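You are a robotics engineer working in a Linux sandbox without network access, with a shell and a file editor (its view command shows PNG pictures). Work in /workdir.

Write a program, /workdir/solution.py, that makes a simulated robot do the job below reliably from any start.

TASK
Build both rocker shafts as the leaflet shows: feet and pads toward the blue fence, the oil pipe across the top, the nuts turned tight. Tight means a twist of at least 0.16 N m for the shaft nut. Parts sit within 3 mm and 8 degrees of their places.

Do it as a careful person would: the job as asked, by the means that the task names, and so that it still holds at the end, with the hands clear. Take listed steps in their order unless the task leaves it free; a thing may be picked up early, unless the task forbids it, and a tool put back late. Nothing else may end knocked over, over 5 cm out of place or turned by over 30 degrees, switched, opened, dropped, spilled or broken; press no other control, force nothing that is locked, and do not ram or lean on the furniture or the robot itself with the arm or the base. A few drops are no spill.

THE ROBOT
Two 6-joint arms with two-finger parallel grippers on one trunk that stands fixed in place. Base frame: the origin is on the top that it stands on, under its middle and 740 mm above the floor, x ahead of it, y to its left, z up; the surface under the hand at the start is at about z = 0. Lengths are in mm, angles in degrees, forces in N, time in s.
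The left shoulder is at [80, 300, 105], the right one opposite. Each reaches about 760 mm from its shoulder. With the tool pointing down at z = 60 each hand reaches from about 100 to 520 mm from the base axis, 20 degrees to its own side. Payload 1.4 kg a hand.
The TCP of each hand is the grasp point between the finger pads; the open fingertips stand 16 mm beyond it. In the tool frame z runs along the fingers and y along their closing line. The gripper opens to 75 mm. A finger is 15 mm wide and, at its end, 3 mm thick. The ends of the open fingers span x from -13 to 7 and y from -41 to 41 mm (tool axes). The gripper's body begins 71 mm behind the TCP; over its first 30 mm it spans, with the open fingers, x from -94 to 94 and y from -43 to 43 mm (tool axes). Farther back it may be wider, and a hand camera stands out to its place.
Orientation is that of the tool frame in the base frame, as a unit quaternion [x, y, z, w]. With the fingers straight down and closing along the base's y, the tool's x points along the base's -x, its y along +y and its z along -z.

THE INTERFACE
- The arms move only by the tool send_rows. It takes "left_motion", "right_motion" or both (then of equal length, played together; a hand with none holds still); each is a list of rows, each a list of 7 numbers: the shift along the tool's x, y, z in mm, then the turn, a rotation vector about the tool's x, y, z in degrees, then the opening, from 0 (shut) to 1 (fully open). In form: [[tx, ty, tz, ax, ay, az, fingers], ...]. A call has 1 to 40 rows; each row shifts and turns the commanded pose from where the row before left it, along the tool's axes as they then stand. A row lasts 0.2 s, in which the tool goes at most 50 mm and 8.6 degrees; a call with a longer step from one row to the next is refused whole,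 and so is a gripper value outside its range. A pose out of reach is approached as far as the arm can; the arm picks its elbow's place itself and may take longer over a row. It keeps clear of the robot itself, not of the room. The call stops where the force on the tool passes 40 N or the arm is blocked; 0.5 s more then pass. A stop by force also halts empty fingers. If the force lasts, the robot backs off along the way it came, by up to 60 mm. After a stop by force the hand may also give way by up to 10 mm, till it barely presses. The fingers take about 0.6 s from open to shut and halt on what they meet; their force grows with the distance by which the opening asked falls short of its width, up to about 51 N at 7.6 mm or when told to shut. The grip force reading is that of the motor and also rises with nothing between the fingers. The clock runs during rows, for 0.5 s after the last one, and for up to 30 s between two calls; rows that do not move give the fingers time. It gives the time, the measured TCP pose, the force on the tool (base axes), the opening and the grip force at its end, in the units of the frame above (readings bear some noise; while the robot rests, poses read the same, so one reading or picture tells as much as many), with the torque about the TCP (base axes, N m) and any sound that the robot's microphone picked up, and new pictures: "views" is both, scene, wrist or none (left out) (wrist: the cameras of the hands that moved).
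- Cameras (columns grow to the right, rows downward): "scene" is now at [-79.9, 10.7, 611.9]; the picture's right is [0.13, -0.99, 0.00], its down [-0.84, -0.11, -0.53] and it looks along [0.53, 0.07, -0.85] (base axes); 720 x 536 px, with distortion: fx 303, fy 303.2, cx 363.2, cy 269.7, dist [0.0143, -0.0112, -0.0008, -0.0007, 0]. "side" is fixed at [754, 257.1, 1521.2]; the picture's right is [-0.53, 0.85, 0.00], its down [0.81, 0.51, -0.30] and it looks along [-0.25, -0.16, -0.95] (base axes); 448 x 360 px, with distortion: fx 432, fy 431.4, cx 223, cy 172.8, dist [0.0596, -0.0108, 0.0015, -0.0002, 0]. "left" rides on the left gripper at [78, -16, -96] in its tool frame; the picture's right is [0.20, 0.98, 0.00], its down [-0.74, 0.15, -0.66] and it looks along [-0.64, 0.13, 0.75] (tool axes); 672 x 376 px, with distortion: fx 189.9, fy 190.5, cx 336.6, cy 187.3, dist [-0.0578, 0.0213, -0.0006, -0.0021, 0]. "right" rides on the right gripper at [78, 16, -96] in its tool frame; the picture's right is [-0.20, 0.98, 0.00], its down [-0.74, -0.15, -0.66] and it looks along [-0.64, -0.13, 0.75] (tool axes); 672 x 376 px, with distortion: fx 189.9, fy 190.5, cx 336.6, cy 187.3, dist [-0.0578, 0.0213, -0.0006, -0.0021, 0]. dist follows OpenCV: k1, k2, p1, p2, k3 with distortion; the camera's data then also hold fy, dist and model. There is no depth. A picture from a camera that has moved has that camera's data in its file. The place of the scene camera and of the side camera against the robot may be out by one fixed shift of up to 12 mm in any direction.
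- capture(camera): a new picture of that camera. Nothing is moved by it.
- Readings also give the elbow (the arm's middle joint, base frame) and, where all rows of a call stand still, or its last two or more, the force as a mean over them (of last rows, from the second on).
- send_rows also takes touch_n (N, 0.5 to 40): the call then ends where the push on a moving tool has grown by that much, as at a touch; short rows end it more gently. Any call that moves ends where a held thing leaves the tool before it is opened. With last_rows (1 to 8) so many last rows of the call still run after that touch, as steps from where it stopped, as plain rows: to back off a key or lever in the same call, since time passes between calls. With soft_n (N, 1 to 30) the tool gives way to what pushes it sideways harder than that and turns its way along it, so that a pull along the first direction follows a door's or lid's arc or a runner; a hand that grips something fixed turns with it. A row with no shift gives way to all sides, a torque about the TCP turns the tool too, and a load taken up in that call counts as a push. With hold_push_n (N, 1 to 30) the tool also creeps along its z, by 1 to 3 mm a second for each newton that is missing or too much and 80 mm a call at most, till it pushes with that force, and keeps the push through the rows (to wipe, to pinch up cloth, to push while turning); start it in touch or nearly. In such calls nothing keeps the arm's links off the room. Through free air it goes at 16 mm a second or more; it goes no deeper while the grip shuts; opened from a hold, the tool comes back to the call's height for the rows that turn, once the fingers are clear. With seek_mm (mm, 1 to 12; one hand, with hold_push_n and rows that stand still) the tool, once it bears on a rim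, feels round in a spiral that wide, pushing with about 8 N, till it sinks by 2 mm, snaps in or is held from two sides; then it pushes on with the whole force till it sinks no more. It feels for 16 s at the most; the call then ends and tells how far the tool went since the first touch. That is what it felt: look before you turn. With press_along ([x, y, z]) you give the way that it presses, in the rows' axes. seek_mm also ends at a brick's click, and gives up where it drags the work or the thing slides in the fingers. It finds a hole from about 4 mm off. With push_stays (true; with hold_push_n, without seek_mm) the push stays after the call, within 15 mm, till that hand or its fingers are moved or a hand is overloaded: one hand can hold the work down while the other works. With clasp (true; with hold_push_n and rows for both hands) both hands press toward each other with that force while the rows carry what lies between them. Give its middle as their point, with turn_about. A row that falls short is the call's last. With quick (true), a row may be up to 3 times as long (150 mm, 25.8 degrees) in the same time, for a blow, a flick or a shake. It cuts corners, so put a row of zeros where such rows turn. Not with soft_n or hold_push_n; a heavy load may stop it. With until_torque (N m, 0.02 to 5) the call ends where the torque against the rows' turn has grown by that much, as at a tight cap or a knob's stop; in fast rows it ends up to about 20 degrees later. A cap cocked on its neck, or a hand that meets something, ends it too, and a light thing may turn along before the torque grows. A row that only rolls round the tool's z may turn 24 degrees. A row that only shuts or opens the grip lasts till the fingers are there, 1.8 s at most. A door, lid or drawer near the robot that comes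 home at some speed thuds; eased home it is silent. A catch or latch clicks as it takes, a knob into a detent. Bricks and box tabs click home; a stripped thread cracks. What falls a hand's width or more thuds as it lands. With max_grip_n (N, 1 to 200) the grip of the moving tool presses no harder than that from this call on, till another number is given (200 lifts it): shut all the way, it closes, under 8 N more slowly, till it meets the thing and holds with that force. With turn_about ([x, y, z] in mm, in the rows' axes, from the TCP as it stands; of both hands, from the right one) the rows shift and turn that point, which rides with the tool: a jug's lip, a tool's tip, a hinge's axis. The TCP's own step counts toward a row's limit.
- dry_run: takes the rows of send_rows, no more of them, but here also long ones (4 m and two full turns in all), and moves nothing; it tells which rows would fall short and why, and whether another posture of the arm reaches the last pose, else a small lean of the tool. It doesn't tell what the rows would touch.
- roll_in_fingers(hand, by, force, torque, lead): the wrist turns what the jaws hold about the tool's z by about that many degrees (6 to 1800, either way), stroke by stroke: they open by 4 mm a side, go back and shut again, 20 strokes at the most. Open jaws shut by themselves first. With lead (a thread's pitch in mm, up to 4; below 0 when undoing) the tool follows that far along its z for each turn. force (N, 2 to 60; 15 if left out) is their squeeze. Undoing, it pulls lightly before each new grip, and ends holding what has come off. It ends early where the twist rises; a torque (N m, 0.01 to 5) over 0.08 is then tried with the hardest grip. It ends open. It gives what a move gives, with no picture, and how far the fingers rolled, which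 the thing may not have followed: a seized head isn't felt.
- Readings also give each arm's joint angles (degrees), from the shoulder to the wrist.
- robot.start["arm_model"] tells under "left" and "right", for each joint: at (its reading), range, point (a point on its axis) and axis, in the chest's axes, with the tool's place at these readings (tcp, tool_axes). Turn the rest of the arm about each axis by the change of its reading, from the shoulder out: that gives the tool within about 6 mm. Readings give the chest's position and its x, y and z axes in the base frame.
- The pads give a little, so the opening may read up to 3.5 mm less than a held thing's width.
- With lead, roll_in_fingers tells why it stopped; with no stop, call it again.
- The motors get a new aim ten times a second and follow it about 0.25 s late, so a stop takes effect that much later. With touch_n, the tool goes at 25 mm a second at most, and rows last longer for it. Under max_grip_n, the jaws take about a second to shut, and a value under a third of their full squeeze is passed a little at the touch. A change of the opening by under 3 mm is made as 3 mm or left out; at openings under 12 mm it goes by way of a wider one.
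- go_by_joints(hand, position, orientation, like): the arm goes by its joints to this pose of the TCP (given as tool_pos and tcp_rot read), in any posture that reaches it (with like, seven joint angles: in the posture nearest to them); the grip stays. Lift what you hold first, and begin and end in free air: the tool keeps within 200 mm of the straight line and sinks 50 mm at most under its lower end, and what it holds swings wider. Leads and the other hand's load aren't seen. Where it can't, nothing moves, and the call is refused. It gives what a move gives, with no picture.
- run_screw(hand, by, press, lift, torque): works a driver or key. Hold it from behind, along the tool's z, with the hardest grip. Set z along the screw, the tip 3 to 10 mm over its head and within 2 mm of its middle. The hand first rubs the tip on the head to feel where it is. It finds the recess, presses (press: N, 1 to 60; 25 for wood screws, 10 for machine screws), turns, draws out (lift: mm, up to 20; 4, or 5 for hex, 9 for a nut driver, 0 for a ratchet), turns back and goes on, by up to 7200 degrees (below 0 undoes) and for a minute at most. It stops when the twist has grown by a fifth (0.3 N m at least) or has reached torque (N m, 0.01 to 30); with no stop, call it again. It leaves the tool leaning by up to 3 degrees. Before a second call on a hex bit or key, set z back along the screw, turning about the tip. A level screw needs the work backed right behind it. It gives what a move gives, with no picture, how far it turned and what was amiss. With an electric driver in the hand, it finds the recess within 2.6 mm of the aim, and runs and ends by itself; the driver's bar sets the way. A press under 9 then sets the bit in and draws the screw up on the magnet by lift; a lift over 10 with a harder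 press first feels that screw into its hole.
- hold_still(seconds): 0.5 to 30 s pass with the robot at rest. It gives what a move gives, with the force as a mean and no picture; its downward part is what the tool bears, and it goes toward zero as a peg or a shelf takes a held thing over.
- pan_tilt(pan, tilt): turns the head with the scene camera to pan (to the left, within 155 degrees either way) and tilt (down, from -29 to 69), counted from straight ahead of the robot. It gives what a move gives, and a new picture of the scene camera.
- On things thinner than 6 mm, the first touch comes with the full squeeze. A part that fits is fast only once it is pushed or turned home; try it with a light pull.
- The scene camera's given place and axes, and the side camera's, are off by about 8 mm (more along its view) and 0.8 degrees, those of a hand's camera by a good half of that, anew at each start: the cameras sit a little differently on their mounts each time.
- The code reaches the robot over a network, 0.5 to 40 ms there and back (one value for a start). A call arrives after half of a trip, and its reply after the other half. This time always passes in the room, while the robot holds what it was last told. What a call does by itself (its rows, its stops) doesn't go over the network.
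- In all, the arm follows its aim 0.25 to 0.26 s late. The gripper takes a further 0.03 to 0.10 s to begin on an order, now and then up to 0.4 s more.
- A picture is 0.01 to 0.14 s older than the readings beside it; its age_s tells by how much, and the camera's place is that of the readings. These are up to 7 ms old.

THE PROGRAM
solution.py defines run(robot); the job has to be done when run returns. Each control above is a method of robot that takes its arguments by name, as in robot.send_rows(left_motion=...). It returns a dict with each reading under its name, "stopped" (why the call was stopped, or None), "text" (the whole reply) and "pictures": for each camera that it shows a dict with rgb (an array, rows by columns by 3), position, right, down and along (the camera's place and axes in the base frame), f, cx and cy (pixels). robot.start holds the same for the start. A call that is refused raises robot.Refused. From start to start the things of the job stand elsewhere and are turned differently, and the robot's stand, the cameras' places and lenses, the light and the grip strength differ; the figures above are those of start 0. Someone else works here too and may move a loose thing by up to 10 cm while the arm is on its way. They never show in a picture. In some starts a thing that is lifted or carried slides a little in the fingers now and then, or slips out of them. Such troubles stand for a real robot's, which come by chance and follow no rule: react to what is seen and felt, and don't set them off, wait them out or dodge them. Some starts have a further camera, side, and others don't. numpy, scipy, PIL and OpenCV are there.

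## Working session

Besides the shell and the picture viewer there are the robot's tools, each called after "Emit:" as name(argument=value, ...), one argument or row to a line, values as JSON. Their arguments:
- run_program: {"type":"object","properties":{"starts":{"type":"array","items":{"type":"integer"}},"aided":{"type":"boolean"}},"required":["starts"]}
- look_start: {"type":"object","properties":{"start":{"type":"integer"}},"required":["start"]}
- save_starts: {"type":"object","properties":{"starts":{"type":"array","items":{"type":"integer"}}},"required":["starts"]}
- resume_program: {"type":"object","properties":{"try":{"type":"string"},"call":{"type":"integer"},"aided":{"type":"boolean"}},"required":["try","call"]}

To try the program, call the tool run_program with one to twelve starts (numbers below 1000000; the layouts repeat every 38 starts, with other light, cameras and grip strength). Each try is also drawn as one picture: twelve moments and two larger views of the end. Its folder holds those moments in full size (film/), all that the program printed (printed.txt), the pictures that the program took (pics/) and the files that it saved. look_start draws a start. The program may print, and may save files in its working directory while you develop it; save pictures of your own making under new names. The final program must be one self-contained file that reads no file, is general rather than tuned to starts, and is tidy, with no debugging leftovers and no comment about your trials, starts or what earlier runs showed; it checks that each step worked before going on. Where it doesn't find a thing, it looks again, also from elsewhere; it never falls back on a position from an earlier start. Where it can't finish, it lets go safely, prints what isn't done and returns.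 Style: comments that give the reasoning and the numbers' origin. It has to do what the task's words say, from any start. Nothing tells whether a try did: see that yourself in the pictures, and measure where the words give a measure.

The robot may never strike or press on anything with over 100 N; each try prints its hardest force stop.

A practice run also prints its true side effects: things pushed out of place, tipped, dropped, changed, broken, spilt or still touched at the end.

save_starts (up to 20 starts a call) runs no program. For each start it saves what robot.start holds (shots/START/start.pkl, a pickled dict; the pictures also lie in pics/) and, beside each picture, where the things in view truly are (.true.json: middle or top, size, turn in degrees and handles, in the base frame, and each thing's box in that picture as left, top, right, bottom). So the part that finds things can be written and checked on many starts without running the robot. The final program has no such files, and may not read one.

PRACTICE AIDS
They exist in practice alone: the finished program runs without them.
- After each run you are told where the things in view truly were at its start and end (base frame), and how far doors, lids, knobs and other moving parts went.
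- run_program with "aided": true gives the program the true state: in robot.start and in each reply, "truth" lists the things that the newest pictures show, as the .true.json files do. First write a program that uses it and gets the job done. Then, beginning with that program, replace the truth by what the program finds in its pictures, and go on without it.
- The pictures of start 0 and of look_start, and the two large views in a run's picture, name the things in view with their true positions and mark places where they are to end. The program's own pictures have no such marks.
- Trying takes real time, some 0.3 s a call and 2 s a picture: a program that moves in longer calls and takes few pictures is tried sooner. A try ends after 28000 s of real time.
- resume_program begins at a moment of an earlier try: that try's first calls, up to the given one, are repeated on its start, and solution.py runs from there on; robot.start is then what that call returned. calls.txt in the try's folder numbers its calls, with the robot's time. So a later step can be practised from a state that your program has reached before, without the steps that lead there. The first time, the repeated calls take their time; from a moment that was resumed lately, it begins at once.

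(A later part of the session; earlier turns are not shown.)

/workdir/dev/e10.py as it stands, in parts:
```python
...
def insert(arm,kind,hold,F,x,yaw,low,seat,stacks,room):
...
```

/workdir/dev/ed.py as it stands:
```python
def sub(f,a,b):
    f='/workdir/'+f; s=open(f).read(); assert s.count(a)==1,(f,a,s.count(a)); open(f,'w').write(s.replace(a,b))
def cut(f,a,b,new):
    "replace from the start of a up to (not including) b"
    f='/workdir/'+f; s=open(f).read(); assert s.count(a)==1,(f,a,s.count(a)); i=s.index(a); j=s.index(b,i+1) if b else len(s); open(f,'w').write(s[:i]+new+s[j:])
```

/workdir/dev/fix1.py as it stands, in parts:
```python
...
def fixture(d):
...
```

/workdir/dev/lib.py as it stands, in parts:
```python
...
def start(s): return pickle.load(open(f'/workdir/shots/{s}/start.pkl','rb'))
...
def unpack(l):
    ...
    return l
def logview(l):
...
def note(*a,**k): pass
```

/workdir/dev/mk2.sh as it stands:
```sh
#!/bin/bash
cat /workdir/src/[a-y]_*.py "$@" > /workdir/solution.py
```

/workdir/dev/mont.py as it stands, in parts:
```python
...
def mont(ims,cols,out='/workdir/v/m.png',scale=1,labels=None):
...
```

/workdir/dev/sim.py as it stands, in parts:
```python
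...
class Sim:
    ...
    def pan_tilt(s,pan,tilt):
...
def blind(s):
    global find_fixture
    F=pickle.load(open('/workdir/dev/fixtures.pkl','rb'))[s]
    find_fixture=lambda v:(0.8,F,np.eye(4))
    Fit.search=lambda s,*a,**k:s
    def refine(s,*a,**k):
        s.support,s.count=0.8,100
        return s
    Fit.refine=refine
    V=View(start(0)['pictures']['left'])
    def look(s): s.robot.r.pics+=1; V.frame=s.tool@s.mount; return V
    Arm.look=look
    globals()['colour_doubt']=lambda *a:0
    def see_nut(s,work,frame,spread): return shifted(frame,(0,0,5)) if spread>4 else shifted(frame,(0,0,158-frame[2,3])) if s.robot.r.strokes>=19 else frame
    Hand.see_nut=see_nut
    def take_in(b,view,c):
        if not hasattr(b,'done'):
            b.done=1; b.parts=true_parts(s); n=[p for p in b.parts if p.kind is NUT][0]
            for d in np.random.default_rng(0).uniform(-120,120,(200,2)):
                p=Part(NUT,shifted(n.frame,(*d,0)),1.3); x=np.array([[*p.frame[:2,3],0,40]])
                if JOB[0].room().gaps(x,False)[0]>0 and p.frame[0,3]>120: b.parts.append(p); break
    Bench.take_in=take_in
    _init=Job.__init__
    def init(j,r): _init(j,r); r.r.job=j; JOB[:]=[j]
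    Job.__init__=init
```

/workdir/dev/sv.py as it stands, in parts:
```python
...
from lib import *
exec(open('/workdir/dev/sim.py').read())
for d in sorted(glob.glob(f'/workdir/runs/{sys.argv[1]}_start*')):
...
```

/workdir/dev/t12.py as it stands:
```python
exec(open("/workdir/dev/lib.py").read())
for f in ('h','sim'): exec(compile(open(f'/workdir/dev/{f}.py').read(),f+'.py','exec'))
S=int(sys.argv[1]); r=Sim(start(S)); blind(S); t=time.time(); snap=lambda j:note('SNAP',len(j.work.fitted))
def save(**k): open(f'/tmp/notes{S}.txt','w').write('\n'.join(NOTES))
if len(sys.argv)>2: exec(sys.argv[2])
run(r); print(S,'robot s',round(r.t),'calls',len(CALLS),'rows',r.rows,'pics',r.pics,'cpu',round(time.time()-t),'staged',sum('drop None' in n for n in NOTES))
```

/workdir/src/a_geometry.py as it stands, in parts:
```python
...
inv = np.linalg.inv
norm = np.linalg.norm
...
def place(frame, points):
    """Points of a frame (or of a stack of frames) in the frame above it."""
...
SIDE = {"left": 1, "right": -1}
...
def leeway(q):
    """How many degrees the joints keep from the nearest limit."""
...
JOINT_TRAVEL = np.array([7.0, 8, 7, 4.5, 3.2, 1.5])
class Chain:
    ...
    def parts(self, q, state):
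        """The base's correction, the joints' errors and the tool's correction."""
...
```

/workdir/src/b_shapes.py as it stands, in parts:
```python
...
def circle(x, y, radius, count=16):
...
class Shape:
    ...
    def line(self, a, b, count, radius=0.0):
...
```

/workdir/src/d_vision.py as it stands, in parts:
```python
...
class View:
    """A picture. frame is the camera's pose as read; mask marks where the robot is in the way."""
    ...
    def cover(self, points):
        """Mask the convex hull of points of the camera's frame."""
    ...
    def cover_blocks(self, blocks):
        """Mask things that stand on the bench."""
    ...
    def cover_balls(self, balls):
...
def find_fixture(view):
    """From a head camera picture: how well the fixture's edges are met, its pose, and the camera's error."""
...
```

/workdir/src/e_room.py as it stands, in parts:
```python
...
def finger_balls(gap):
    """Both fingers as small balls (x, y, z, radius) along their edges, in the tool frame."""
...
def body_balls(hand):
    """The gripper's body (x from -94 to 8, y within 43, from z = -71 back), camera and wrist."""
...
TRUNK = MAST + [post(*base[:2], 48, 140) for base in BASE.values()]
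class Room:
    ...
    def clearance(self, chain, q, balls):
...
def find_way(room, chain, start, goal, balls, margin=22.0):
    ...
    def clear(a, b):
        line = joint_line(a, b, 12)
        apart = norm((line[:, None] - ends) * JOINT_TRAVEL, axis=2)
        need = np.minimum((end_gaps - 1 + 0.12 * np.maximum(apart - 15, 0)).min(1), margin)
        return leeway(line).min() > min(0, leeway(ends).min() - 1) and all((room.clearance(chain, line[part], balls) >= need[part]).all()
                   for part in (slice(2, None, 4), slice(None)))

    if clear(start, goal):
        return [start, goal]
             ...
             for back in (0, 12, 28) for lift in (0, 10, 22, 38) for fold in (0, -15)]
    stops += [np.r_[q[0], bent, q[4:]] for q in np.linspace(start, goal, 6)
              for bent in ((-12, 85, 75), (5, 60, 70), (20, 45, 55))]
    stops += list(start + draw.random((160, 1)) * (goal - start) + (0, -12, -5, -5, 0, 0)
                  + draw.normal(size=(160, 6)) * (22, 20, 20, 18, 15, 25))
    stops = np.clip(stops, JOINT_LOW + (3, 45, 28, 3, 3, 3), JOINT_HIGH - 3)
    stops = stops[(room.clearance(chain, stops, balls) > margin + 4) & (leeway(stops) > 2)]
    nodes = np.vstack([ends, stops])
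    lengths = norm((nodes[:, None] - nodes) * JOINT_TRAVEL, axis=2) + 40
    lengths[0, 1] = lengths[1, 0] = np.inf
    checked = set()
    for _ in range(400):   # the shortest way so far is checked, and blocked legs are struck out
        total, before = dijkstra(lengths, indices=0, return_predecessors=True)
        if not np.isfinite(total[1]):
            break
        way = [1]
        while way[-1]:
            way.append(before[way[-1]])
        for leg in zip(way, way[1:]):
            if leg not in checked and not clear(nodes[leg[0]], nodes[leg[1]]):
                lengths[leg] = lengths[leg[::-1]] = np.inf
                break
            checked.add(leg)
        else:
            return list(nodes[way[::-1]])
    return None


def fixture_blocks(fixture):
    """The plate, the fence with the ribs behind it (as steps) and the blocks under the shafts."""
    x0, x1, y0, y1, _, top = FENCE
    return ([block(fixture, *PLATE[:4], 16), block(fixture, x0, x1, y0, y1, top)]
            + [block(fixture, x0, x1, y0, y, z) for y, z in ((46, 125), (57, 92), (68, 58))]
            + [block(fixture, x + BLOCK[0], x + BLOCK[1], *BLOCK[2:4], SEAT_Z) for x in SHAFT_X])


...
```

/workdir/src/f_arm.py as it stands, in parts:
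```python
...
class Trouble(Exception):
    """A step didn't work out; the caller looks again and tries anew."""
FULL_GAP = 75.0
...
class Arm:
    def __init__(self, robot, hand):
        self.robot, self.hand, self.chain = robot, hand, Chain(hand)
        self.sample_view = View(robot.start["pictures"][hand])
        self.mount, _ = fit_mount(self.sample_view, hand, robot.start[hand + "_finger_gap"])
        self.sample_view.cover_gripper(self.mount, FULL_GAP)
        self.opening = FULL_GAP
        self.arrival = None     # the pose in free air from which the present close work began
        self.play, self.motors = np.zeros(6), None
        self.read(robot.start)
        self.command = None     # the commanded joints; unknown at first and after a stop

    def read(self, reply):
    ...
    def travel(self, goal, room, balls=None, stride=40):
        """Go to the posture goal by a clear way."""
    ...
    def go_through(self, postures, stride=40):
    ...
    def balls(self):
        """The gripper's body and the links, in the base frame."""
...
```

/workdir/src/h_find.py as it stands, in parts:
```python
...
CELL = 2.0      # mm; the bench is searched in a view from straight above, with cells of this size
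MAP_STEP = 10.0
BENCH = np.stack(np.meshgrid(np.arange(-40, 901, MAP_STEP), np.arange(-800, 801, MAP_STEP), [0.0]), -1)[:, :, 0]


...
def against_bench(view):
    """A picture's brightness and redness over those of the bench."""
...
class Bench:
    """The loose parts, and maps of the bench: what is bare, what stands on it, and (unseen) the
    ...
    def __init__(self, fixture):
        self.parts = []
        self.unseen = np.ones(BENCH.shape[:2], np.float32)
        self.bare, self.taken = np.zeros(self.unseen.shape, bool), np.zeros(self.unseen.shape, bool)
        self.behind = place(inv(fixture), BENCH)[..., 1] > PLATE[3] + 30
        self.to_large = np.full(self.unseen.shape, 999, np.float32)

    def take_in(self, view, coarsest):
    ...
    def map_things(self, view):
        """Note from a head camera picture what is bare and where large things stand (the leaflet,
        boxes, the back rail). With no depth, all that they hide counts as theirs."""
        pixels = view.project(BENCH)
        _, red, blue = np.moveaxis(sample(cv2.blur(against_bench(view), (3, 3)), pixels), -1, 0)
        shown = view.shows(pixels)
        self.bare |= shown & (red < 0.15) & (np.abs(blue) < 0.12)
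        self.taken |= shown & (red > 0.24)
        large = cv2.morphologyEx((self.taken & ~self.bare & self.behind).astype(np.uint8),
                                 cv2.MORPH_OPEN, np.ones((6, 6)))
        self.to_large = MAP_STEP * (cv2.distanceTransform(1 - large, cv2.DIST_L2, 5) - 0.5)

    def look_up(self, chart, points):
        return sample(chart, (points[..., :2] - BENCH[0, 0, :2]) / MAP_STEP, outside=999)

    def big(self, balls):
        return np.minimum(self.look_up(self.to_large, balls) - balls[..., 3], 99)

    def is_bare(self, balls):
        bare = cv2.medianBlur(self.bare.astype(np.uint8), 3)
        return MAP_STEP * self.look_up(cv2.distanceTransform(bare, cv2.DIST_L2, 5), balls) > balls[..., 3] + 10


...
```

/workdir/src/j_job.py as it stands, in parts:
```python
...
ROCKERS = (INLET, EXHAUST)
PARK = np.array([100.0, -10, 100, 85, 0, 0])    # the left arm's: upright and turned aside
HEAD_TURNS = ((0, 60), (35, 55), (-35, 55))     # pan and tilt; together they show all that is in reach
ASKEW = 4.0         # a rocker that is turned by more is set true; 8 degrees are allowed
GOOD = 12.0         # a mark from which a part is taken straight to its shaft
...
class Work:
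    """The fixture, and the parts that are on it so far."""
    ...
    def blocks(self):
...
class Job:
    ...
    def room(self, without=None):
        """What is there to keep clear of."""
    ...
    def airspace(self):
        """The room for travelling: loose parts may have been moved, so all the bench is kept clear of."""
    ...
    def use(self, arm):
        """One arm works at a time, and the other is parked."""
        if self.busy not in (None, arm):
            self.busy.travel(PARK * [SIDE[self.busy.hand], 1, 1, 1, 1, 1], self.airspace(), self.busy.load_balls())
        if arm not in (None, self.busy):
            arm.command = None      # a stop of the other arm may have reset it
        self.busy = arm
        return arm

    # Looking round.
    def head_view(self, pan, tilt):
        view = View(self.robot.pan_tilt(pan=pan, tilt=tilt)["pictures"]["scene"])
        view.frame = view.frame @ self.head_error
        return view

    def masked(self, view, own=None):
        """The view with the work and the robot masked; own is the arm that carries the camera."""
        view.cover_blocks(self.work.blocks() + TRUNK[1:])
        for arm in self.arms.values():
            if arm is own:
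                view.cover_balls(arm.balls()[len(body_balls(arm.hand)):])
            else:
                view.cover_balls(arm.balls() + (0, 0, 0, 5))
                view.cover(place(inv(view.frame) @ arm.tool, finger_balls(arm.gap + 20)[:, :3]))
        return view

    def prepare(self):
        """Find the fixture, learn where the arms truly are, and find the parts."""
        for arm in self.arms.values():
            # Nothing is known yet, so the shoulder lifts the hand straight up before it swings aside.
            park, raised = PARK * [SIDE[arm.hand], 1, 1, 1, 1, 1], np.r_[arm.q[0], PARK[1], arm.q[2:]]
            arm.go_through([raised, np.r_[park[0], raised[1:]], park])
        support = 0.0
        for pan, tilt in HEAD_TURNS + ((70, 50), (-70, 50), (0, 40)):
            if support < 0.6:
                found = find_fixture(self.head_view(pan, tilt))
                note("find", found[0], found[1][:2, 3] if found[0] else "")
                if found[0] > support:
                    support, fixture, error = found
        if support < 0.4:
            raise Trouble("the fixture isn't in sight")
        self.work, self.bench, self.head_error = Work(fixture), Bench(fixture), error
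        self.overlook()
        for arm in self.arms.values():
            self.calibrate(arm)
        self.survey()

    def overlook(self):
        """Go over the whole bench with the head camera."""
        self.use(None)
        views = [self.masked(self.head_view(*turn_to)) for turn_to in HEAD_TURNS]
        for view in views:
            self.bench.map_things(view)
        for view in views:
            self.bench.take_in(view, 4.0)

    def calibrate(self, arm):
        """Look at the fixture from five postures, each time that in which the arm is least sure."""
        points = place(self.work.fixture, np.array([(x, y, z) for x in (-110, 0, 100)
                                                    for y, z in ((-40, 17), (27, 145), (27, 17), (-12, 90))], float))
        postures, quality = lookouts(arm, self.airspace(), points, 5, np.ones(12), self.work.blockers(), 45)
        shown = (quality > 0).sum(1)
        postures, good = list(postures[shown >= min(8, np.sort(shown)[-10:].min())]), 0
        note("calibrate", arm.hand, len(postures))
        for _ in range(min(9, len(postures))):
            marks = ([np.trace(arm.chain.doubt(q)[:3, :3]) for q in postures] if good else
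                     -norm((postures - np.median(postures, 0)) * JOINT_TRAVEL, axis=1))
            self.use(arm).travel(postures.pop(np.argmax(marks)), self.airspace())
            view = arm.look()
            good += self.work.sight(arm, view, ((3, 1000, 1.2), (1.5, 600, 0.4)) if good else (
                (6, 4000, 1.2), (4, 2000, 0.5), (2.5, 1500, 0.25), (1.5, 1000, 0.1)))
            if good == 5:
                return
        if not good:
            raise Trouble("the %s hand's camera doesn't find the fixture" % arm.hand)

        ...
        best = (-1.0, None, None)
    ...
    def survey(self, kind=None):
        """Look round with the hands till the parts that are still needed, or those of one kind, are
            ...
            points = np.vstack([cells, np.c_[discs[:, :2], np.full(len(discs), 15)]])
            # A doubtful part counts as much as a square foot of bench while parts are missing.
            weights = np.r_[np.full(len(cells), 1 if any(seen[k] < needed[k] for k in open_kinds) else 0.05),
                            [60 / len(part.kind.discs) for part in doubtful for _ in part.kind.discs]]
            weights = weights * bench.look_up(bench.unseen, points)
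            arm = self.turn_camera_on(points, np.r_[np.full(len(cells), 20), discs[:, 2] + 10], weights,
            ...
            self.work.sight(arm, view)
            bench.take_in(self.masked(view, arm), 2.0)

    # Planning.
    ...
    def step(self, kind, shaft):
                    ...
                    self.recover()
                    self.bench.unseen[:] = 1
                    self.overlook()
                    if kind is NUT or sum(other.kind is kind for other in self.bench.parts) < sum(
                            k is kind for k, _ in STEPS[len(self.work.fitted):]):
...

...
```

View /workdir/v/m.png

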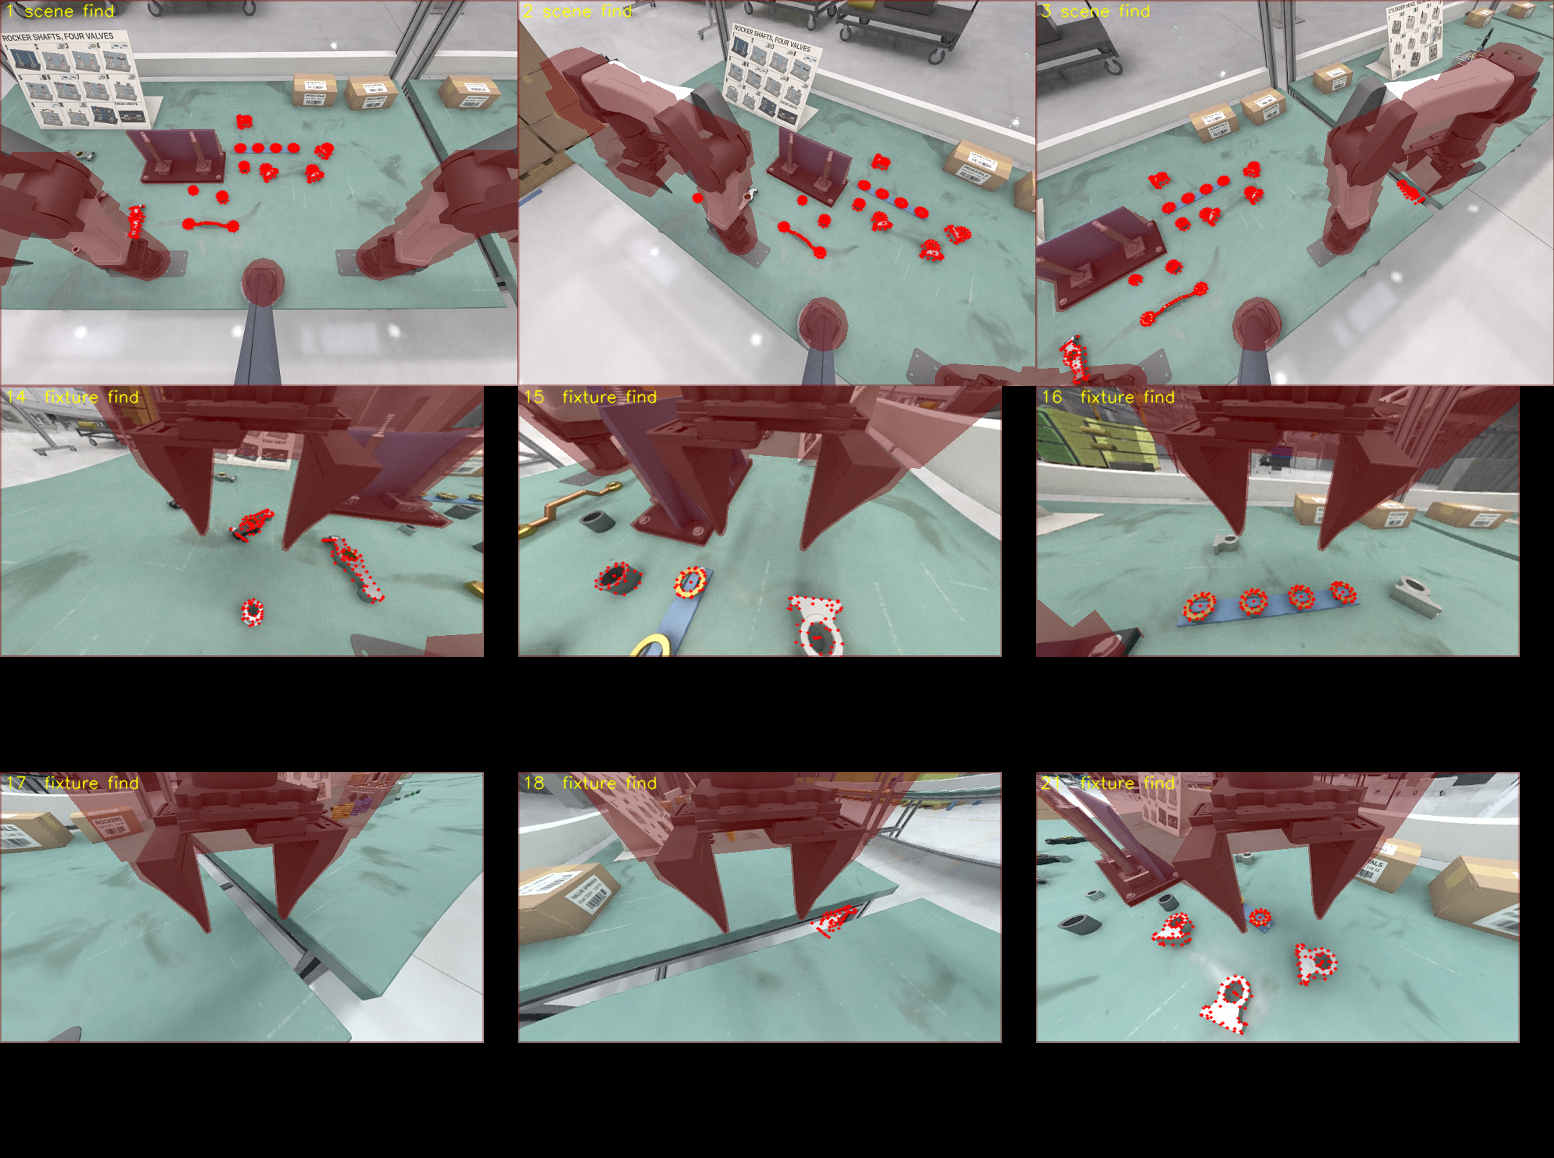

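```bash
cd /workdir/dev; cat > /tmp/d2.py <<'EOF'
exec(open("/workdir/dev/lib.py").read())
ims=[]
for s in (19,0):
    L=pickle.load(open(f'/workdir/runs/021_start{s}/log.pkl','rb'))['log']
    F=find_fixture(logview(L[0]))[1]; b=Bench(F)
    for l in L[1:4]: b.map_things(logview(l))
    im=cv2.resize(np.dstack([b.to_large<0,b.bare,b.taken]).astype(np.uint8)[::-1,::-1].transpose(1,0,2)*200,None,fx=4,fy=4,interpolation=0)
    for x,y in [(60,300),(60,-300),F[:2,3]]: cv2.circle(im,(int((800-y)*.4),int((900-x)*.4)),6,(255,255,255),-1)
    ims+=[unpack(L[1])['pic']['rgb'][:440],im]
mont(ims,2)
EOF
python3 /tmp/d2.py
```

```text
(no output)
```

View /workdir/v/m.png

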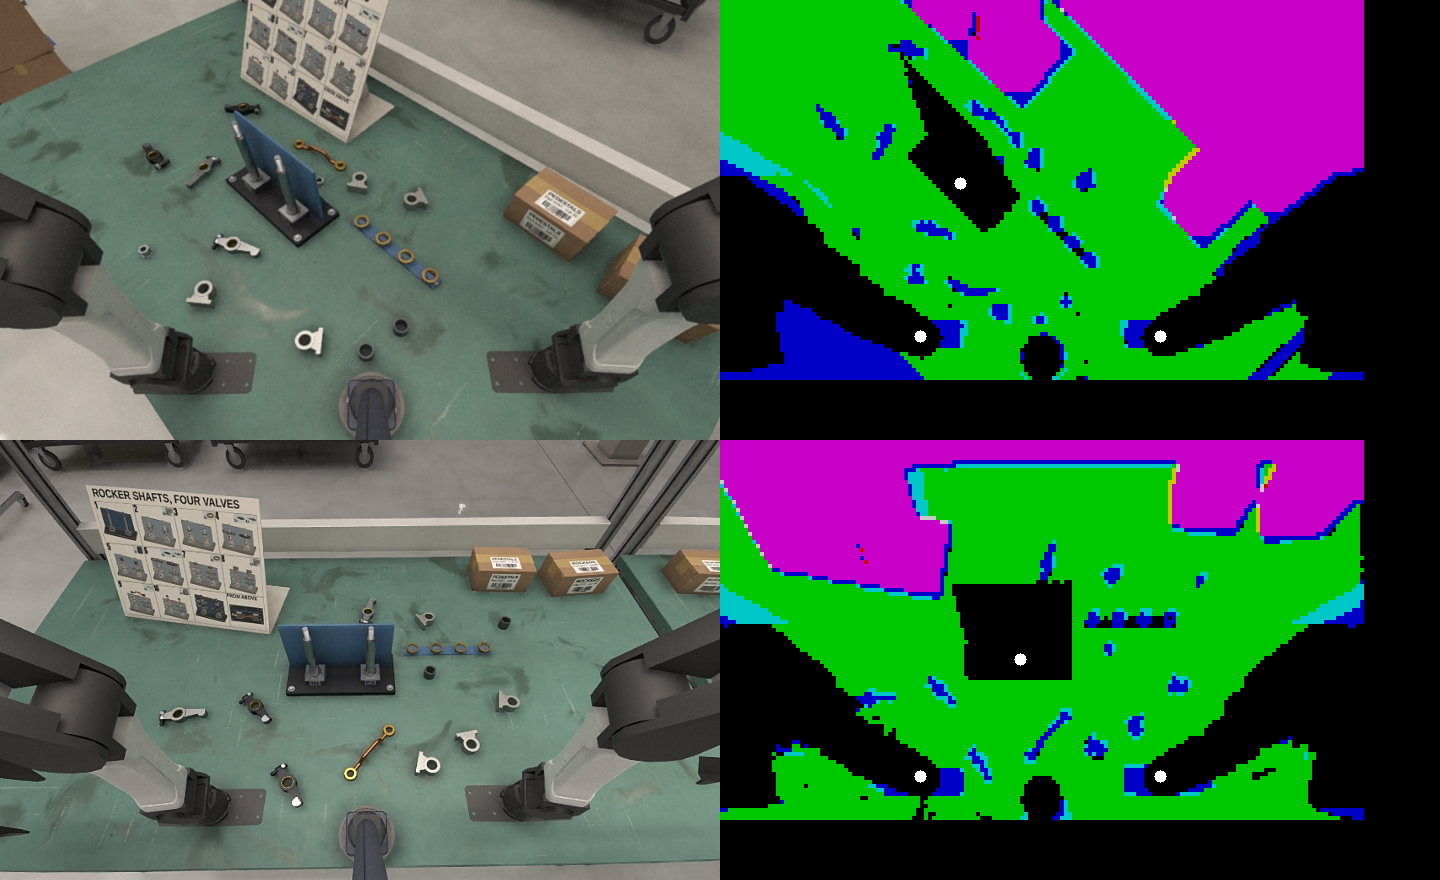

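```bash
cd /workdir/dev; cat > /tmp/d2.py <<'EOF'
exec(open("/workdir/dev/lib.py").read())
F=pickle.load(open('fixtures.pkl','rb')); ims=[]
for s in range(0,38,2):
    v=View(start(s)['pictures']['scene']); t=cv2.blur(against_bench(v),(3,3))
    m=(t[...,2]<-0.12)&(t[...,1]>0.6)
    im=v.rgb.copy(); im[m]=(255,0,255); ims.append(im[:330])
mont(ims[:16],4,scale=0.5)
EOF
python3 /tmp/d2.py
```

```text
(no output)
```

View /workdir/v/m.png

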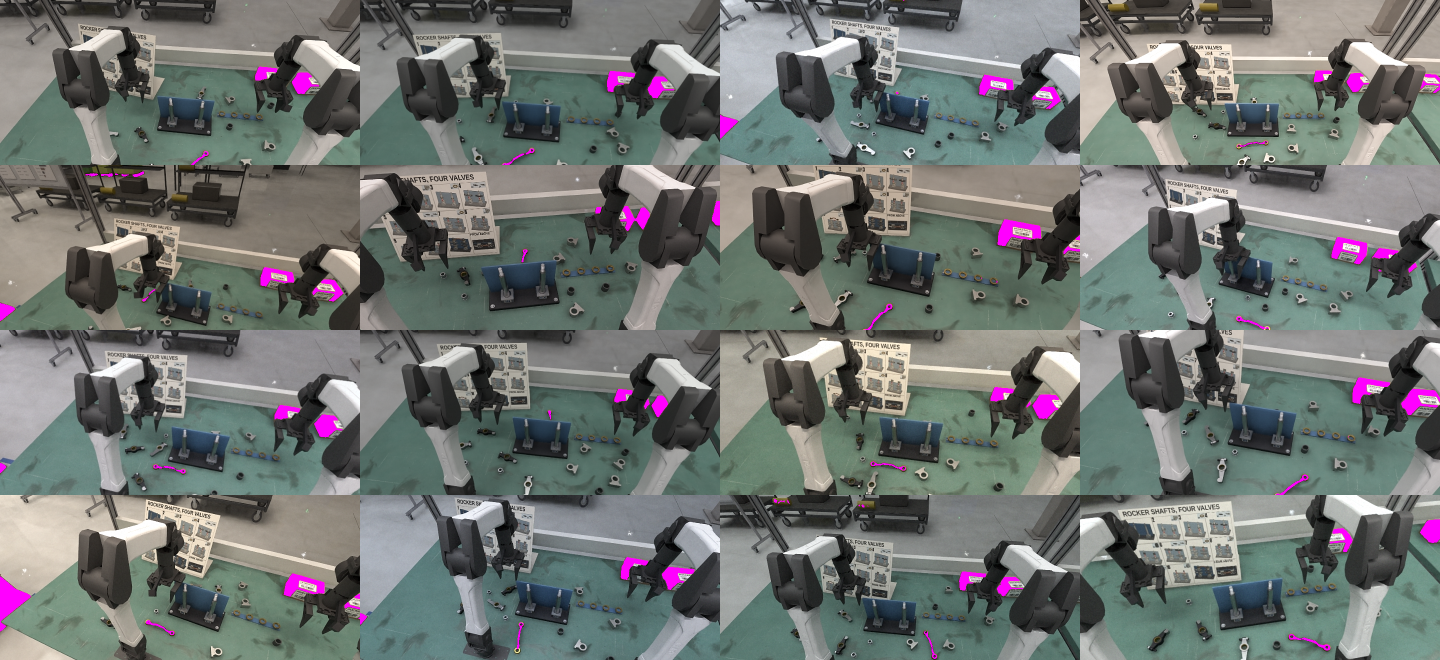

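```bash
cd /workdir; python3 - <<'EOF'
import sys; sys.path.insert(0,'/workdir/dev')
from ed import *
sub('src/h_find.py','''        self.bare, self.taken = np.zeros(self.unseen.shape, bool), np.zeros(self.unseen.shape, bool)
''','''        self.bare, self.taken, self.card = np.zeros((3,) + self.unseen.shape, bool)
''')
sub('src/h_find.py','''        self.to_large = np.full(self.unseen.shape, 999, np.float32)
''','''        self.to_large = self.to_tall = np.full(self.unseen.shape, 999, np.float32)
''')
cut('src/h_find.py','        large = cv2.morphologyEx(','    def look_up','''        self.card |= shown & (red > 0.6) & (blue < -0.12)

        def wider_than(cells, count):
            return cv2.morphologyEx(cells.astype(np.uint8), cv2.MORPH_OPEN, np.ones((count, count)))

        large = wider_than(self.taken & ~self.bare & self.behind, 5)
        # The cardboard boxes are low; the widening takes in their labels.
        tall = wider_than(large > cv2.dilate(wider_than(self.card, 3), np.ones((9, 9))), 5)
        self.to_large, self.to_tall = (MAP_STEP * (cv2.distanceTransform(1 - cells, cv2.DIST_L2, 5) - 0.5)
                                       for cells in (large, tall))

''')
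cut('src/h_find.py','    def big(self','    def is_bare','''    def big(self, balls):
        """How far these balls keep from the large things."""
        return np.minimum(np.maximum(self.look_up(self.to_large, balls), balls[..., 2] - BOX_TOP),
                          self.look_up(self.to_tall, balls)) - balls[..., 3]

''')
sub('src/h_find.py','MAP_STEP = 10.0\n','MAP_STEP = 10.0\nBOX_TOP = 105.0     # the boxes on the bench are about 80 mm high\n')
sub('src/j_job.py','''HEAD_TURNS = ((0, 60), (35, 55), (-35, 55))     # pan and tilt; together they show all that is in reach
''','''RAISED = np.array([0.0, -10, 76, 79, 0, 0])     # the hand ahead, 280 mm up: over all but the leaflet
''')
cut('src/j_job.py','    # Looking round.','    def calibrate','''    # Looking round.
    def head_view(self, pan, tilt):
        return self.without_arms(View(self.robot.pan_tilt(pan=pan, tilt=tilt)["pictures"]["scene"]))

    def without_arms(self, view, own=None):
        """The view with the robot masked; own is the arm that carries the camera."""
        view.cover_blocks(TRUNK[1:])
        for arm in self.arms.values():
            if arm is own:
                view.cover_balls(arm.balls()[len(body_balls(arm.hand)):])
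            else:
                view.cover_balls(arm.balls() + (0, 0, 0, 8))
                view.cover(place(inv(view.frame) @ arm.tool, finger_balls(arm.gap + 20)[:, :3]))
        return view

    def head_views(self):
        """The whole bench: its sides with the arms raised ahead, its middle with the arms parked."""
        self.use(None)
        for arm in self.arms.values():
            arm.command = None
            arm.go_through([np.r_[arm.q[0], RAISED[1:]], RAISED])
        sides = [self.head_view(pan, 55) for pan in (60, -60)]
        for arm in self.arms.values():
            arm.command = None
            arm.go_through([np.r_[arm.parking[0], RAISED[1:]], arm.parking])
        return [self.head_view(pan, tilt) for pan, tilt in ((0, 55), (30, 50), (-30, 50))] + sides

    def overlook(self, views):
        self.bench.unseen[:] = 1
        for view in views:
            view.frame = view.frame @ self.head_error
            view.cover_blocks(self.work.blocks())
            self.bench.map_things(view)
        for view in views:
            self.bench.take_in(view, 4.0)

    def take_in(self, arm, view):
        view.cover_blocks(self.work.blocks())
        self.bench.take_in(self.without_arms(view, arm), 2.8)

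    def prepare(self):
        """Find the fixture, learn where the arms truly are, and find the parts."""
        support = 0.0
        for _ in range(2):
            views = self.head_views()
            for view in views:
                if support < 0.6:
                    found = find_fixture(view)
                    note("find", found[0], found[1][:2, 3] if found[0] else "")
                    if found[0] > support:
                        support, fixture, self.head_error = found
            if support > 0.4:
                break
        else:
            raise Trouble("the fixture isn't in sight")
        self.work, self.bench = Work(fixture), Bench(fixture)
        self.overlook(views)
        for arm in self.arms.values():
            self.calibrate(arm)
        self.survey()

''')
sub('src/j_job.py','''            if good == 5:
                return
''','''            if good > 2:
                self.take_in(arm, view)
            if good == 5:
                return
''')
sub('src/j_job.py','''            bench.take_in(self.masked(view, arm), 2.0)
''','''            self.take_in(arm, view)
''')
sub('src/j_job.py','''                    self.bench.unseen[:] = 1
                    self.overlook()
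''','''                    self.overlook(self.head_views())
''')
sub('src/j_job.py','''self.busy.travel(PARK * [SIDE[self.busy.hand], 1, 1, 1, 1, 1], self.airspace()''','''self.busy.travel(self.busy.parking, self.airspace()''')
cut('src/j_job.py','PARK = np.array','RAISED =','')
sub('src/f_arm.py','''        self.opening = FULL_GAP
        self.arrival''','''        self.parking = np.array([100.0 * SIDE[hand], -10, 100, 85, 0, 0])   # upright and turned aside
        self.opening = FULL_GAP
        self.arrival''')
sub('src/j_job.py','''            # A doubtful part counts as much as a square foot of bench while parts are missing.
            weights = np.r_[np.full(len(cells), 1 if any(seen[k] < needed[k] for k in open_kinds) else 0.05),
''','''            # Missing parts are sought near the work first; a doubtful part counts like 60 such cells.
            near = 1 / (1 + (norm(cells - self.work.fixture[:3, 3], axis=1) / 480) ** 6)
            weights = np.r_[near * (1.5 if any(seen[k] < needed[k] for k in open_kinds) else 0.05),
''')
sub('src/j_job.py','''                            [60 / len(part.kind.discs) for part in doubtful for _ in part.kind.discs]]
''','''                            [(60 if part.kind in open_kinds else 10) * min(part.trust, 1) ** 3 / len(part.kind.discs)
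                             for part in doubtful for _ in part.kind.discs]]
''')
sub('dev/sim.py','''    Bench.take_in=take_in
''','''    Bench.take_in=take_in
    def head_views(j):
        if not hasattr(j,'v0'): j.v0=j.head_view(0,0)
        _hv(j); return [j.v0]
    _hv=Job.head_views; Job.head_views=head_views
''')
EOF
cd dev; export OMP_NUM_THREADS=1; (python3 t12.py 0 > /tmp/o0 2>&1 & python3 t12.py 19 > /tmp/o19 2>&1; wait); cat /tmp/o0 /tmp/o19; grep -E "calibr|TROUB" /tmp/notes0.txt /tmp/notes19.txt
```

```text
Trying again, as no clear way for the left arm.
Trying again, as no clear way for the left arm.
A nut is tight, at 0.50 N m.
A nut is tight, at 0.50 N m.
0 robot s 1309 calls 569 rows 5073 pics 115 cpu 66 staged 4
Trying again, as no exhaust rocker can be reached.
Trying again, as no exhaust rocker can be reached.
Trying again, as no exhaust rocker can be reached.
Trying again, as no exhaust rocker can be reached.
Trying again, as no exhaust rocker can be reached.
Trying again, as no exhaust rocker can be reached.
Trying again, as no exhaust rocker can be reached.
Stopped, as the exhaust rocker couldn't be fitted. Not fitted: exhaust rocker, washer, washer, pedestal, pedestal, pipe, nut, nut.
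19 robot s 605 calls 276 rows 2382 pics 70 cpu 35 staged 2
/tmp/notes0.txt:  14 p5   calibrate left 29
/tmp/notes0.txt:  20 p5   calibrate right 30
/tmp/notes0.txt: 177 p5   TROUBLE no clear way for the left arm
/tmp/notes0.txt: 316 p10  TROUBLE no clear way for the left arm
/tmp/notes19.txt:  14 p5   calibrate left 25
/tmp/notes19.txt:  20 p5   calibrate right 12
/tmp/notes19.txt: 194 p5   TROUBLE no exhaust rocker can be reached
/tmp/notes19.txt: 211 p10  TROUBLE no exhaust rocker can be reached
/tmp/notes19.txt: 224 p15  TROUBLE no exhaust rocker can be reached
/tmp/notes19.txt: 237 p20  TROUBLE no exhaust rocker can be reached
/tmp/notes19.txt: 250 p25  TROUBLE no exhaust rocker can be reached
/tmp/notes19.txt: 263 p30  TROUBLE no exhaust rocker can be reached
/tmp/notes19.txt: 276 p35  TROUBLE no exhaust rocker can be reached
```

```bash
cd /workdir/dev; export OMP_NUM_THREADS=1; cat > /tmp/dbg.py <<'EOF'
_fw=find_way; _dj=dijkstra; CNT=[0]
def dijkstra(*a,**k): CNT[0]+=1; CNT[1:]=[len(a[0])]; return _dj(*a,**k)
def find_way(room,chain,a,b,balls,margin=22):
    CNT[0]=0; t=time.time(); w=_fw(room,chain,a,b,balls,margin)
    if CNT[0]>30: print(margin,'its',CNT,'t %.1f'%(time.time()-t),w is not None and len(w))
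    return w
EOF
sed -i 's/for _ in range(400):   # the shortest/for _ in range(4000):   # the shortest/' ../src/e_room.py; python3 t12.py 0 "$(cat /tmp/dbg.py)"
```

```text
25 its [65, 182] t 0.3 3
25 its [138, 197] t 1.0 3
25 its [108, 164] t 0.6 4
25 its [44, 159] t 0.3 3
25 its [102, 206] t 0.9 3
25 its [53, 154] t 0.4 3
25 its [68, 214] t 0.7 3
25 its [2013, 186] t 10.3 4
25 its [190, 109] t 1.1 4
25 its [50, 157] t 0.5 3
25 its [47, 197] t 0.7 3
25 its [1415, 185] t 9.8 3
A nut is tight, at 0.50 N m.
A nut is tight, at 0.50 N m.
0 robot s 1331 calls 572 rows 5162 pics 128 cpu 80 staged 4
```

```bash
cd /workdir; python3 - <<'EOF'
import sys; sys.path.insert(0,'/workdir/dev')
from ed import *
cut('src/e_room.py','    lengths = norm((nodes','def fixture_blocks','''    lengths = norm((nodes[:, None] - nodes) * JOINT_TRAVEL, axis=2)
    lengths = 20 + lengths + lengths ** 2 / 300     # short legs are the likelier to be clear
    checked = set()
    for _ in range(1500):   # the shortest way so far is checked, and blocked legs are struck out
        total, before = dijkstra(lengths, indices=0, return_predecessors=True)
        if not np.isfinite(total[1]):
            break
        way = [1]
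        while way[-1]:
            way.append(before[way[-1]])
        blocked = [leg for leg in zip(way, way[1:]) if leg not in checked and not clear(*nodes[list(leg)])]
        checked.update(zip(way, way[1:]))
        for leg in blocked:
            lengths[leg] = lengths[leg[::-1]] = np.inf
        if not blocked:
            stops, way = list(nodes[way]), [start]
            while len(stops) > 1:   # stops that aren't needed are left out
                k = next((k for k in range(len(stops) - 2) if clear(way[-1], stops[k])), len(stops) - 2)
                way.append(stops[k])
                stops = stops[:k + 1]
            return way
    return None


''')
sub('src/e_room.py','''        return leeway(line).min() > min(0, leeway(ends).min() - 1) and all((room.clearance(chain, line[part], balls) >= need[part]).all()
                   for part in (slice(2, None, 4), slice(None)))
''','''        return leeway(line).min() > min(0, leeway(ends).min() - 1) and all(
            (room.clearance(chain, line[part], balls) >= need[part]).all()
            for part in (slice(1, None, 4), slice(None)))
''')
EOF
cd dev; export OMP_NUM_THREADS=1; sed -i 's/CNT\[0\]>30/CNT[0]>20/' /tmp/dbg.py; python3 t12.py 0 "$(cat /tmp/dbg.py)"
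```

```text
25 its [39, 164] t 0.3 5
25 its [53, 186] t 0.5 4
25 its [76, 185] t 0.8 4
A nut is tight, at 0.50 N m.
A nut is tight, at 0.50 N m.
0 robot s 1326 calls 572 rows 5133 pics 128 cpu 55 staged 4
```

```bash
cd /workdir; echo "" > dev/e15.py; dev/mk2.sh dev/h.py dev/e15.py
```

```text
(no output)
```

Emit:
run_program(
  starts=[0,1,2,3],
)

```text
start 0: the program ran to its end; ended at 1191 s after 510 calls; force stops 0; side effects: none; picture: runs/022_start0/film.png
truly, at the start (base frame, mm): shaft pedestal middle [134.0, -130.0, 11.0], turned -16.0 degrees; thrust washer middle [450.0, -127.0, 14.0], turned -90.0 degrees; inlet rocker middle [592.0, -18.0, 8.0], turned 168.0 degrees; spacer sleeve middle [536.0, -386.0, 12.0], turned -102.0 degrees; inlet rocker middle [264.0, 412.0, 8.0], turned 99.0 degrees; thrust washer middle [450.0, -189.0, 14.0], turned -90.0 degrees; shaft pedestal middle [183.0, -224.0, 11.0], turned -79.0 degrees; shaft pedestal middle [553.0, -175.0, 11.0], turned 27.0 degrees; thrust washer middle [450.0, -251.0, 14.0], turned -90.0 degrees; exhaust rocker middle [99.0, 154.0, 8.0], turned 36.0 degrees; spacer sleeve middle [372.0, -162.0, 12.0], turned 86.0 degrees; exhaust rocker middle [279.0, 248.0, 8.0], turned 47.0 degrees; thrust washer middle [450.0, -313.0, 14.0], turned -90.0 degrees; shaft pedestal middle [282.0, -332.0, 11.0], turned -14.0 degrees; oil pipe middle [170.0, -12.0, 12.0], turned 139.0 degrees; shaft nut middle [523.0, 48.0, 8.0], turned -61.0 degrees
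truly, at the end (base frame, mm): shaft pedestal middle [134.0, -130.0, 11.0], turned -16.0 degrees; thrust washer middle [360.0, -15.0, 64.0], turned -120.0 degrees; inlet rocker middle [364.0, 123.0, 114.0], turned -106.0 degrees; spacer sleeve middle [360.0, -15.0, 94.0], turned -87.0 degrees; inlet rocker middle [360.0, 123.0, 74.0], turned -86.0 degrees; thrust washer middle [450.0, -189.0, 14.0], turned -90.0 degrees; shaft pedestal middle [183.0, -224.0, 11.0], turned -79.0 degrees; shaft pedestal middle [366.0, -15.0, 51.0], turned -89.0 degrees; thrust washer middle [450.0, -251.0, 14.0], turned -90.0 degrees; exhaust rocker middle [185.0, 272.0, 8.0], turned 11.0 degrees; spacer sleeve middle [360.0, 115.0, 94.0], turned 78.0 degrees; exhaust rocker middle [361.0, -11.0, 74.0], turned -90.0 degrees; shaft pedestal middle [366.0, 115.0, 51.0], turned -91.0 degrees; oil pipe middle [170.0, -12.0, 12.0], turned 139.0 degrees; shaft nut middle [523.0, 48.0, 8.0], turned -61.0 degrees; shaft nut middle [470.0, 107.0, 8.0], turned -52.0 degrees
Trying again, as the fingers met something beside the pedestal.
Trying again, as something is in the way on the bench.
Trying again, as the exhaust rocker isn't where it was.
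Trying again, as the exhaust rocker isn't where it was.
Trying again, as the exhaust rocker isn't where it was.
Trying again, as the exhaust rocker isn't where it was.
Trying again, as the exhaust rocker isn't where it was.
Trying again, as the exhaust rocker isn't where it was.
Stopped, as the exhaust rocker couldn't be fitted. Not fitted: exhaust rocker, washer, washer, pedestal, pedestal, pipe, nut, nut.

start 1: the program ran to its end; ended at 1420 s after 625 calls; force stops 0; side effects: none; picture: runs/022_start1/film.png
truly, at the start (base frame, mm): shaft pedestal middle [263.0, 140.0, 11.0], turned 119.0 degrees; thrust washer middle [450.0, -127.0, 14.0], turned -90.0 degrees; inlet rocker middle [271.0, 421.0, 8.0], turned -134.0 degrees; spacer sleeve middle [117.0, -102.0, 12.0], turned 88.0 degrees; inlet rocker middle [526.0, 52.0, 8.0], turned 22.0 degrees; thrust washer middle [450.0, -189.0, 14.0], turned -90.0 degrees; shaft pedestal middle [347.0, -238.0, 11.0], turned -149.0 degrees; shaft pedestal middle [234.0, -265.0, 11.0], turned -22.0 degrees; thrust washer middle [450.0, -251.0, 14.0], turned -90.0 degrees; exhaust rocker middle [126.0, 75.0, 8.0], turned 126.0 degrees; spacer sleeve middle [659.0, -108.0, 12.0], turned 68.0 degrees; exhaust rocker middle [290.0, 287.0, 8.0], turned 167.0 degrees; thrust washer middle [450.0, -313.0, 14.0], turned -90.0 degrees; shaft pedestal middle [605.0, -270.0, 11.0], turned -88.0 degrees; oil pipe middle [264.0, -35.0, 12.0], turned 70.0 degrees; shaft nut middle [490.0, -49.0, 8.0], turned 14.0 degrees
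truly, at the end (base frame, mm): shaft pedestal middle [263.0, 140.0, 11.0], turned 119.0 degrees; thrust washer middle [444.0, -134.0, 12.0], turned -82.0 degrees; inlet rocker middle [361.0, 123.0, 74.0], turned -90.0 degrees; spacer sleeve middle [360.0, 115.0, 94.0], turned -130.0 degrees; inlet rocker middle [526.0, 52.0, 8.0], turned 22.0 degrees; thrust washer middle [435.0, -197.0, 9.0], turned -88.0 degrees; shaft pedestal middle [366.0, 115.0, 51.0], turned -90.0 degrees; shaft pedestal middle [366.0, -15.0, 51.0], turned -91.0 degrees; thrust washer middle [360.0, -15.0, 64.0], turned -70.0 degrees; exhaust rocker middle [126.0, 75.0, 8.0], turned 126.0 degrees; spacer sleeve middle [659.0, -108.0, 12.0], turned 68.0 degrees; exhaust rocker middle [362.0, -11.0, 74.0], turned -96.0 degrees; thrust washer middle [360.0, 115.0, 64.0], turned -60.0 degrees; shaft pedestal middle [605.0, -270.0, 11.0], turned -88.0 degrees; oil pipe middle [264.0, -35.0, 12.0], turned 70.0 degrees; shaft nut middle [490.0, -49.0, 8.0], turned 14.0 degrees
Trying again, as the washer doesn't go on.
Trying again, as the washer doesn't go on.
Trying again, as the washer doesn't go on.
Trying again, as no sleeve can be reached.
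Trying again, as no sleeve can be reached.
Trying again, as no sleeve can be reached.
Trying again, as no sleeve can be reached.
Trying again, as no sleeve can be reached.
Trying again, as no sleeve can be reached.
Trying again, as no sleeve can be reached.
Stopped, as the sleeve couldn't be fitted. Not fitted: sleeve, inlet rocker, exhaust rocker, washer, washer, pedestal, pedestal, pipe, nut, nut.

start 2: the program ran to its end; ended at 2274 s after 916 calls; force stops 0; side effects: none; picture: runs/022_start2/film.png
truly, at the start (base frame, mm): shaft pedestal middle [302.0, -296.0, 11.0], turned -113.0 degrees; thrust washer middle [450.0, -77.0, 14.0], turned -90.0 degrees; inlet rocker middle [440.0, 323.0, 8.0], turned -178.0 degrees; spacer sleeve middle [290.0, -173.0, 12.0], turned 61.0 degrees; inlet rocker middle [200.0, 313.0, 8.0], turned -136.0 degrees; thrust washer middle [450.0, -139.0, 14.0], turned -90.0 degrees; shaft pedestal middle [383.0, -270.0, 11.0], turned -56.0 degrees; shaft pedestal middle [194.0, -43.0, 11.0], turned -10.0 degrees; thrust washer middle [450.0, -201.0, 14.0], turned -90.0 degrees; exhaust rocker middle [253.0, 445.0, 8.0], turned -44.0 degrees; spacer sleeve middle [513.0, -313.0, 12.0], turned 132.0 degrees; exhaust rocker middle [357.0, 559.0, 8.0], turned 70.0 degrees; thrust washer middle [450.0, -263.0, 14.0], turned -90.0 degrees; shaft pedestal middle [552.0, 52.0, 11.0], turned 132.0 degrees; oil pipe middle [216.0, 142.0, 12.0], turned 130.0 degrees; shaft nut middle [540.0, 221.0, 8.0], turned 177.0 degrees
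truly, at the end (base frame, mm): shaft pedestal middle [302.0, -296.0, 11.0], turned -113.0 degrees; thrust washer middle [458.0, -61.0, 9.0], turned -102.0 degrees; inlet rocker middle [361.0, 174.0, 114.0], turned -89.0 degrees; spacer sleeve middle [360.0, 165.0, 94.0], turned 151.0 degrees; inlet rocker middle [361.0, 173.0, 74.0], turned -89.0 degrees; thrust washer middle [441.0, -150.0, 20.0], turned -66.0 degrees; shaft pedestal middle [366.0, 165.0, 51.0], turned -90.0 degrees; shaft pedestal middle [366.0, 35.0, 51.0], turned -89.0 degrees; thrust washer middle [360.0, 35.0, 64.0], turned -73.0 degrees; exhaust rocker middle [360.0, 40.0, 74.0], turned -77.0 degrees; spacer sleeve middle [360.0, 35.0, 94.0], turned 172.0 degrees; exhaust rocker middle [361.0, 40.0, 114.0], turned -89.0 degrees; thrust washer middle [360.0, 165.0, 64.0], turned -153.0 degrees; shaft pedestal middle [552.0, 52.0, 11.0], turned 132.0 degrees; oil pipe middle [216.0, 142.0, 12.0], turned 130.0 degrees; shaft nut middle [540.0, 221.0, 8.0], turned 177.0 degrees
Trying again, as the fingers missed the washer.
Trying again, as the washer doesn't sit in the fingers as it should.
Trying again, as the washer isn't where it was.
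Trying again, as the washer isn't where it was.
Trying again, as the washer isn't where it was.
Trying again, as the washer isn't where it was.
Trying again, as the washer isn't where it was.
Trying again, as the washer isn't where it was.
Trying again, as no washer is in sight.
Stopped, as the washer couldn't be fitted. Not fitted: washer, washer, pedestal, pedestal, pipe, nut, nut.

start 3: the program ran to its end; ended at 663 s after 236 calls; force stops 0; side effects: none; picture: runs/022_start3/film.png
truly, at the start (base frame, mm): shaft pedestal middle [572.0, 79.0, 11.0], turned -39.0 degrees; thrust washer middle [450.0, -27.0, 14.0], turned -90.0 degrees; inlet rocker middle [338.0, 327.0, 8.0], turned -158.0 degrees; spacer sleeve middle [517.0, -100.0, 12.0], turned -35.0 degrees; inlet rocker middle [492.0, 556.0, 8.0], turned -114.0 degrees; thrust washer middle [450.0, -89.0, 14.0], turned -90.0 degrees; shaft pedestal middle [401.0, -279.0, 11.0], turned 78.0 degrees; shaft pedestal middle [177.0, 266.0, 11.0], turned -151.0 degrees; thrust washer middle [450.0, -151.0, 14.0], turned -90.0 degrees; exhaust rocker middle [221.0, 472.0, 8.0], turned 84.0 degrees; spacer sleeve middle [358.0, -120.0, 12.0], turned -93.0 degrees; exhaust rocker middle [338.0, 466.0, 8.0], turned -29.0 degrees; thrust washer middle [450.0, -213.0, 14.0], turned -90.0 degrees; shaft pedestal middle [245.0, -159.0, 11.0], turned -90.0 degrees; oil pipe middle [124.0, -13.0, 12.0], turned 98.0 degrees; shaft nut middle [430.0, 364.0, 8.0], turned -129.0 degrees
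truly, at the end (base frame, mm): shaft pedestal middle [572.0, 79.0, 11.0], turned -39.0 degrees; thrust washer middle [450.0, -27.0, 14.0], turned -90.0 degrees; inlet rocker middle [338.0, 327.0, 8.0], turned -158.0 degrees; spacer sleeve middle [517.0, -100.0, 12.0], turned -35.0 degrees; inlet rocker middle [492.0, 556.0, 8.0], turned -114.0 degrees; thrust washer middle [450.0, -89.0, 14.0], turned -90.0 degrees; shaft pedestal middle [401.0, -279.0, 11.0], turned 78.0 degrees; shaft pedestal middle [177.0, 266.0, 11.0], turned -151.0 degrees; thrust washer middle [450.0, -151.0, 14.0], turned -90.0 degrees; exhaust rocker middle [221.0, 472.0, 8.0], turned 84.0 degrees; spacer sleeve middle [358.0, -120.0, 12.0], turned -93.0 degrees; exhaust rocker middle [338.0, 466.0, 8.0], turned -29.0 degrees; thrust washer middle [450.0, -213.0, 14.0], turned -90.0 degrees; shaft pedestal middle [366.0, 215.0, 51.0], turned -90.0 degrees; oil pipe middle [124.0, -13.0, 12.0], turned 98.0 degrees; shaft nut middle [430.0, 364.0, 8.0], turned -129.0 degrees
Trying again, as the pedestal isn't where it was.
Trying again, as the fingers met something beside the pedestal.
Trying again, as the fingers met something beside the pedestal.
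Trying again, as the fingers met something beside the pedestal.
Trying again, as the fingers met something beside the pedestal.
Trying again, as the fingers met something beside the pedestal.
Trying again, as the fingers met something beside the pedestal.
Trying again, as the fingers met something beside the pedestal.
Stopped, as the pedestal couldn't be fitted. Not fitted: pedestal, washer, washer, inlet rocker, exhaust rocker, sleeve, sleeve, inlet rocker, exhaust rocker, washer, washer, pedestal, pedestal, pipe, nut, nut.
```

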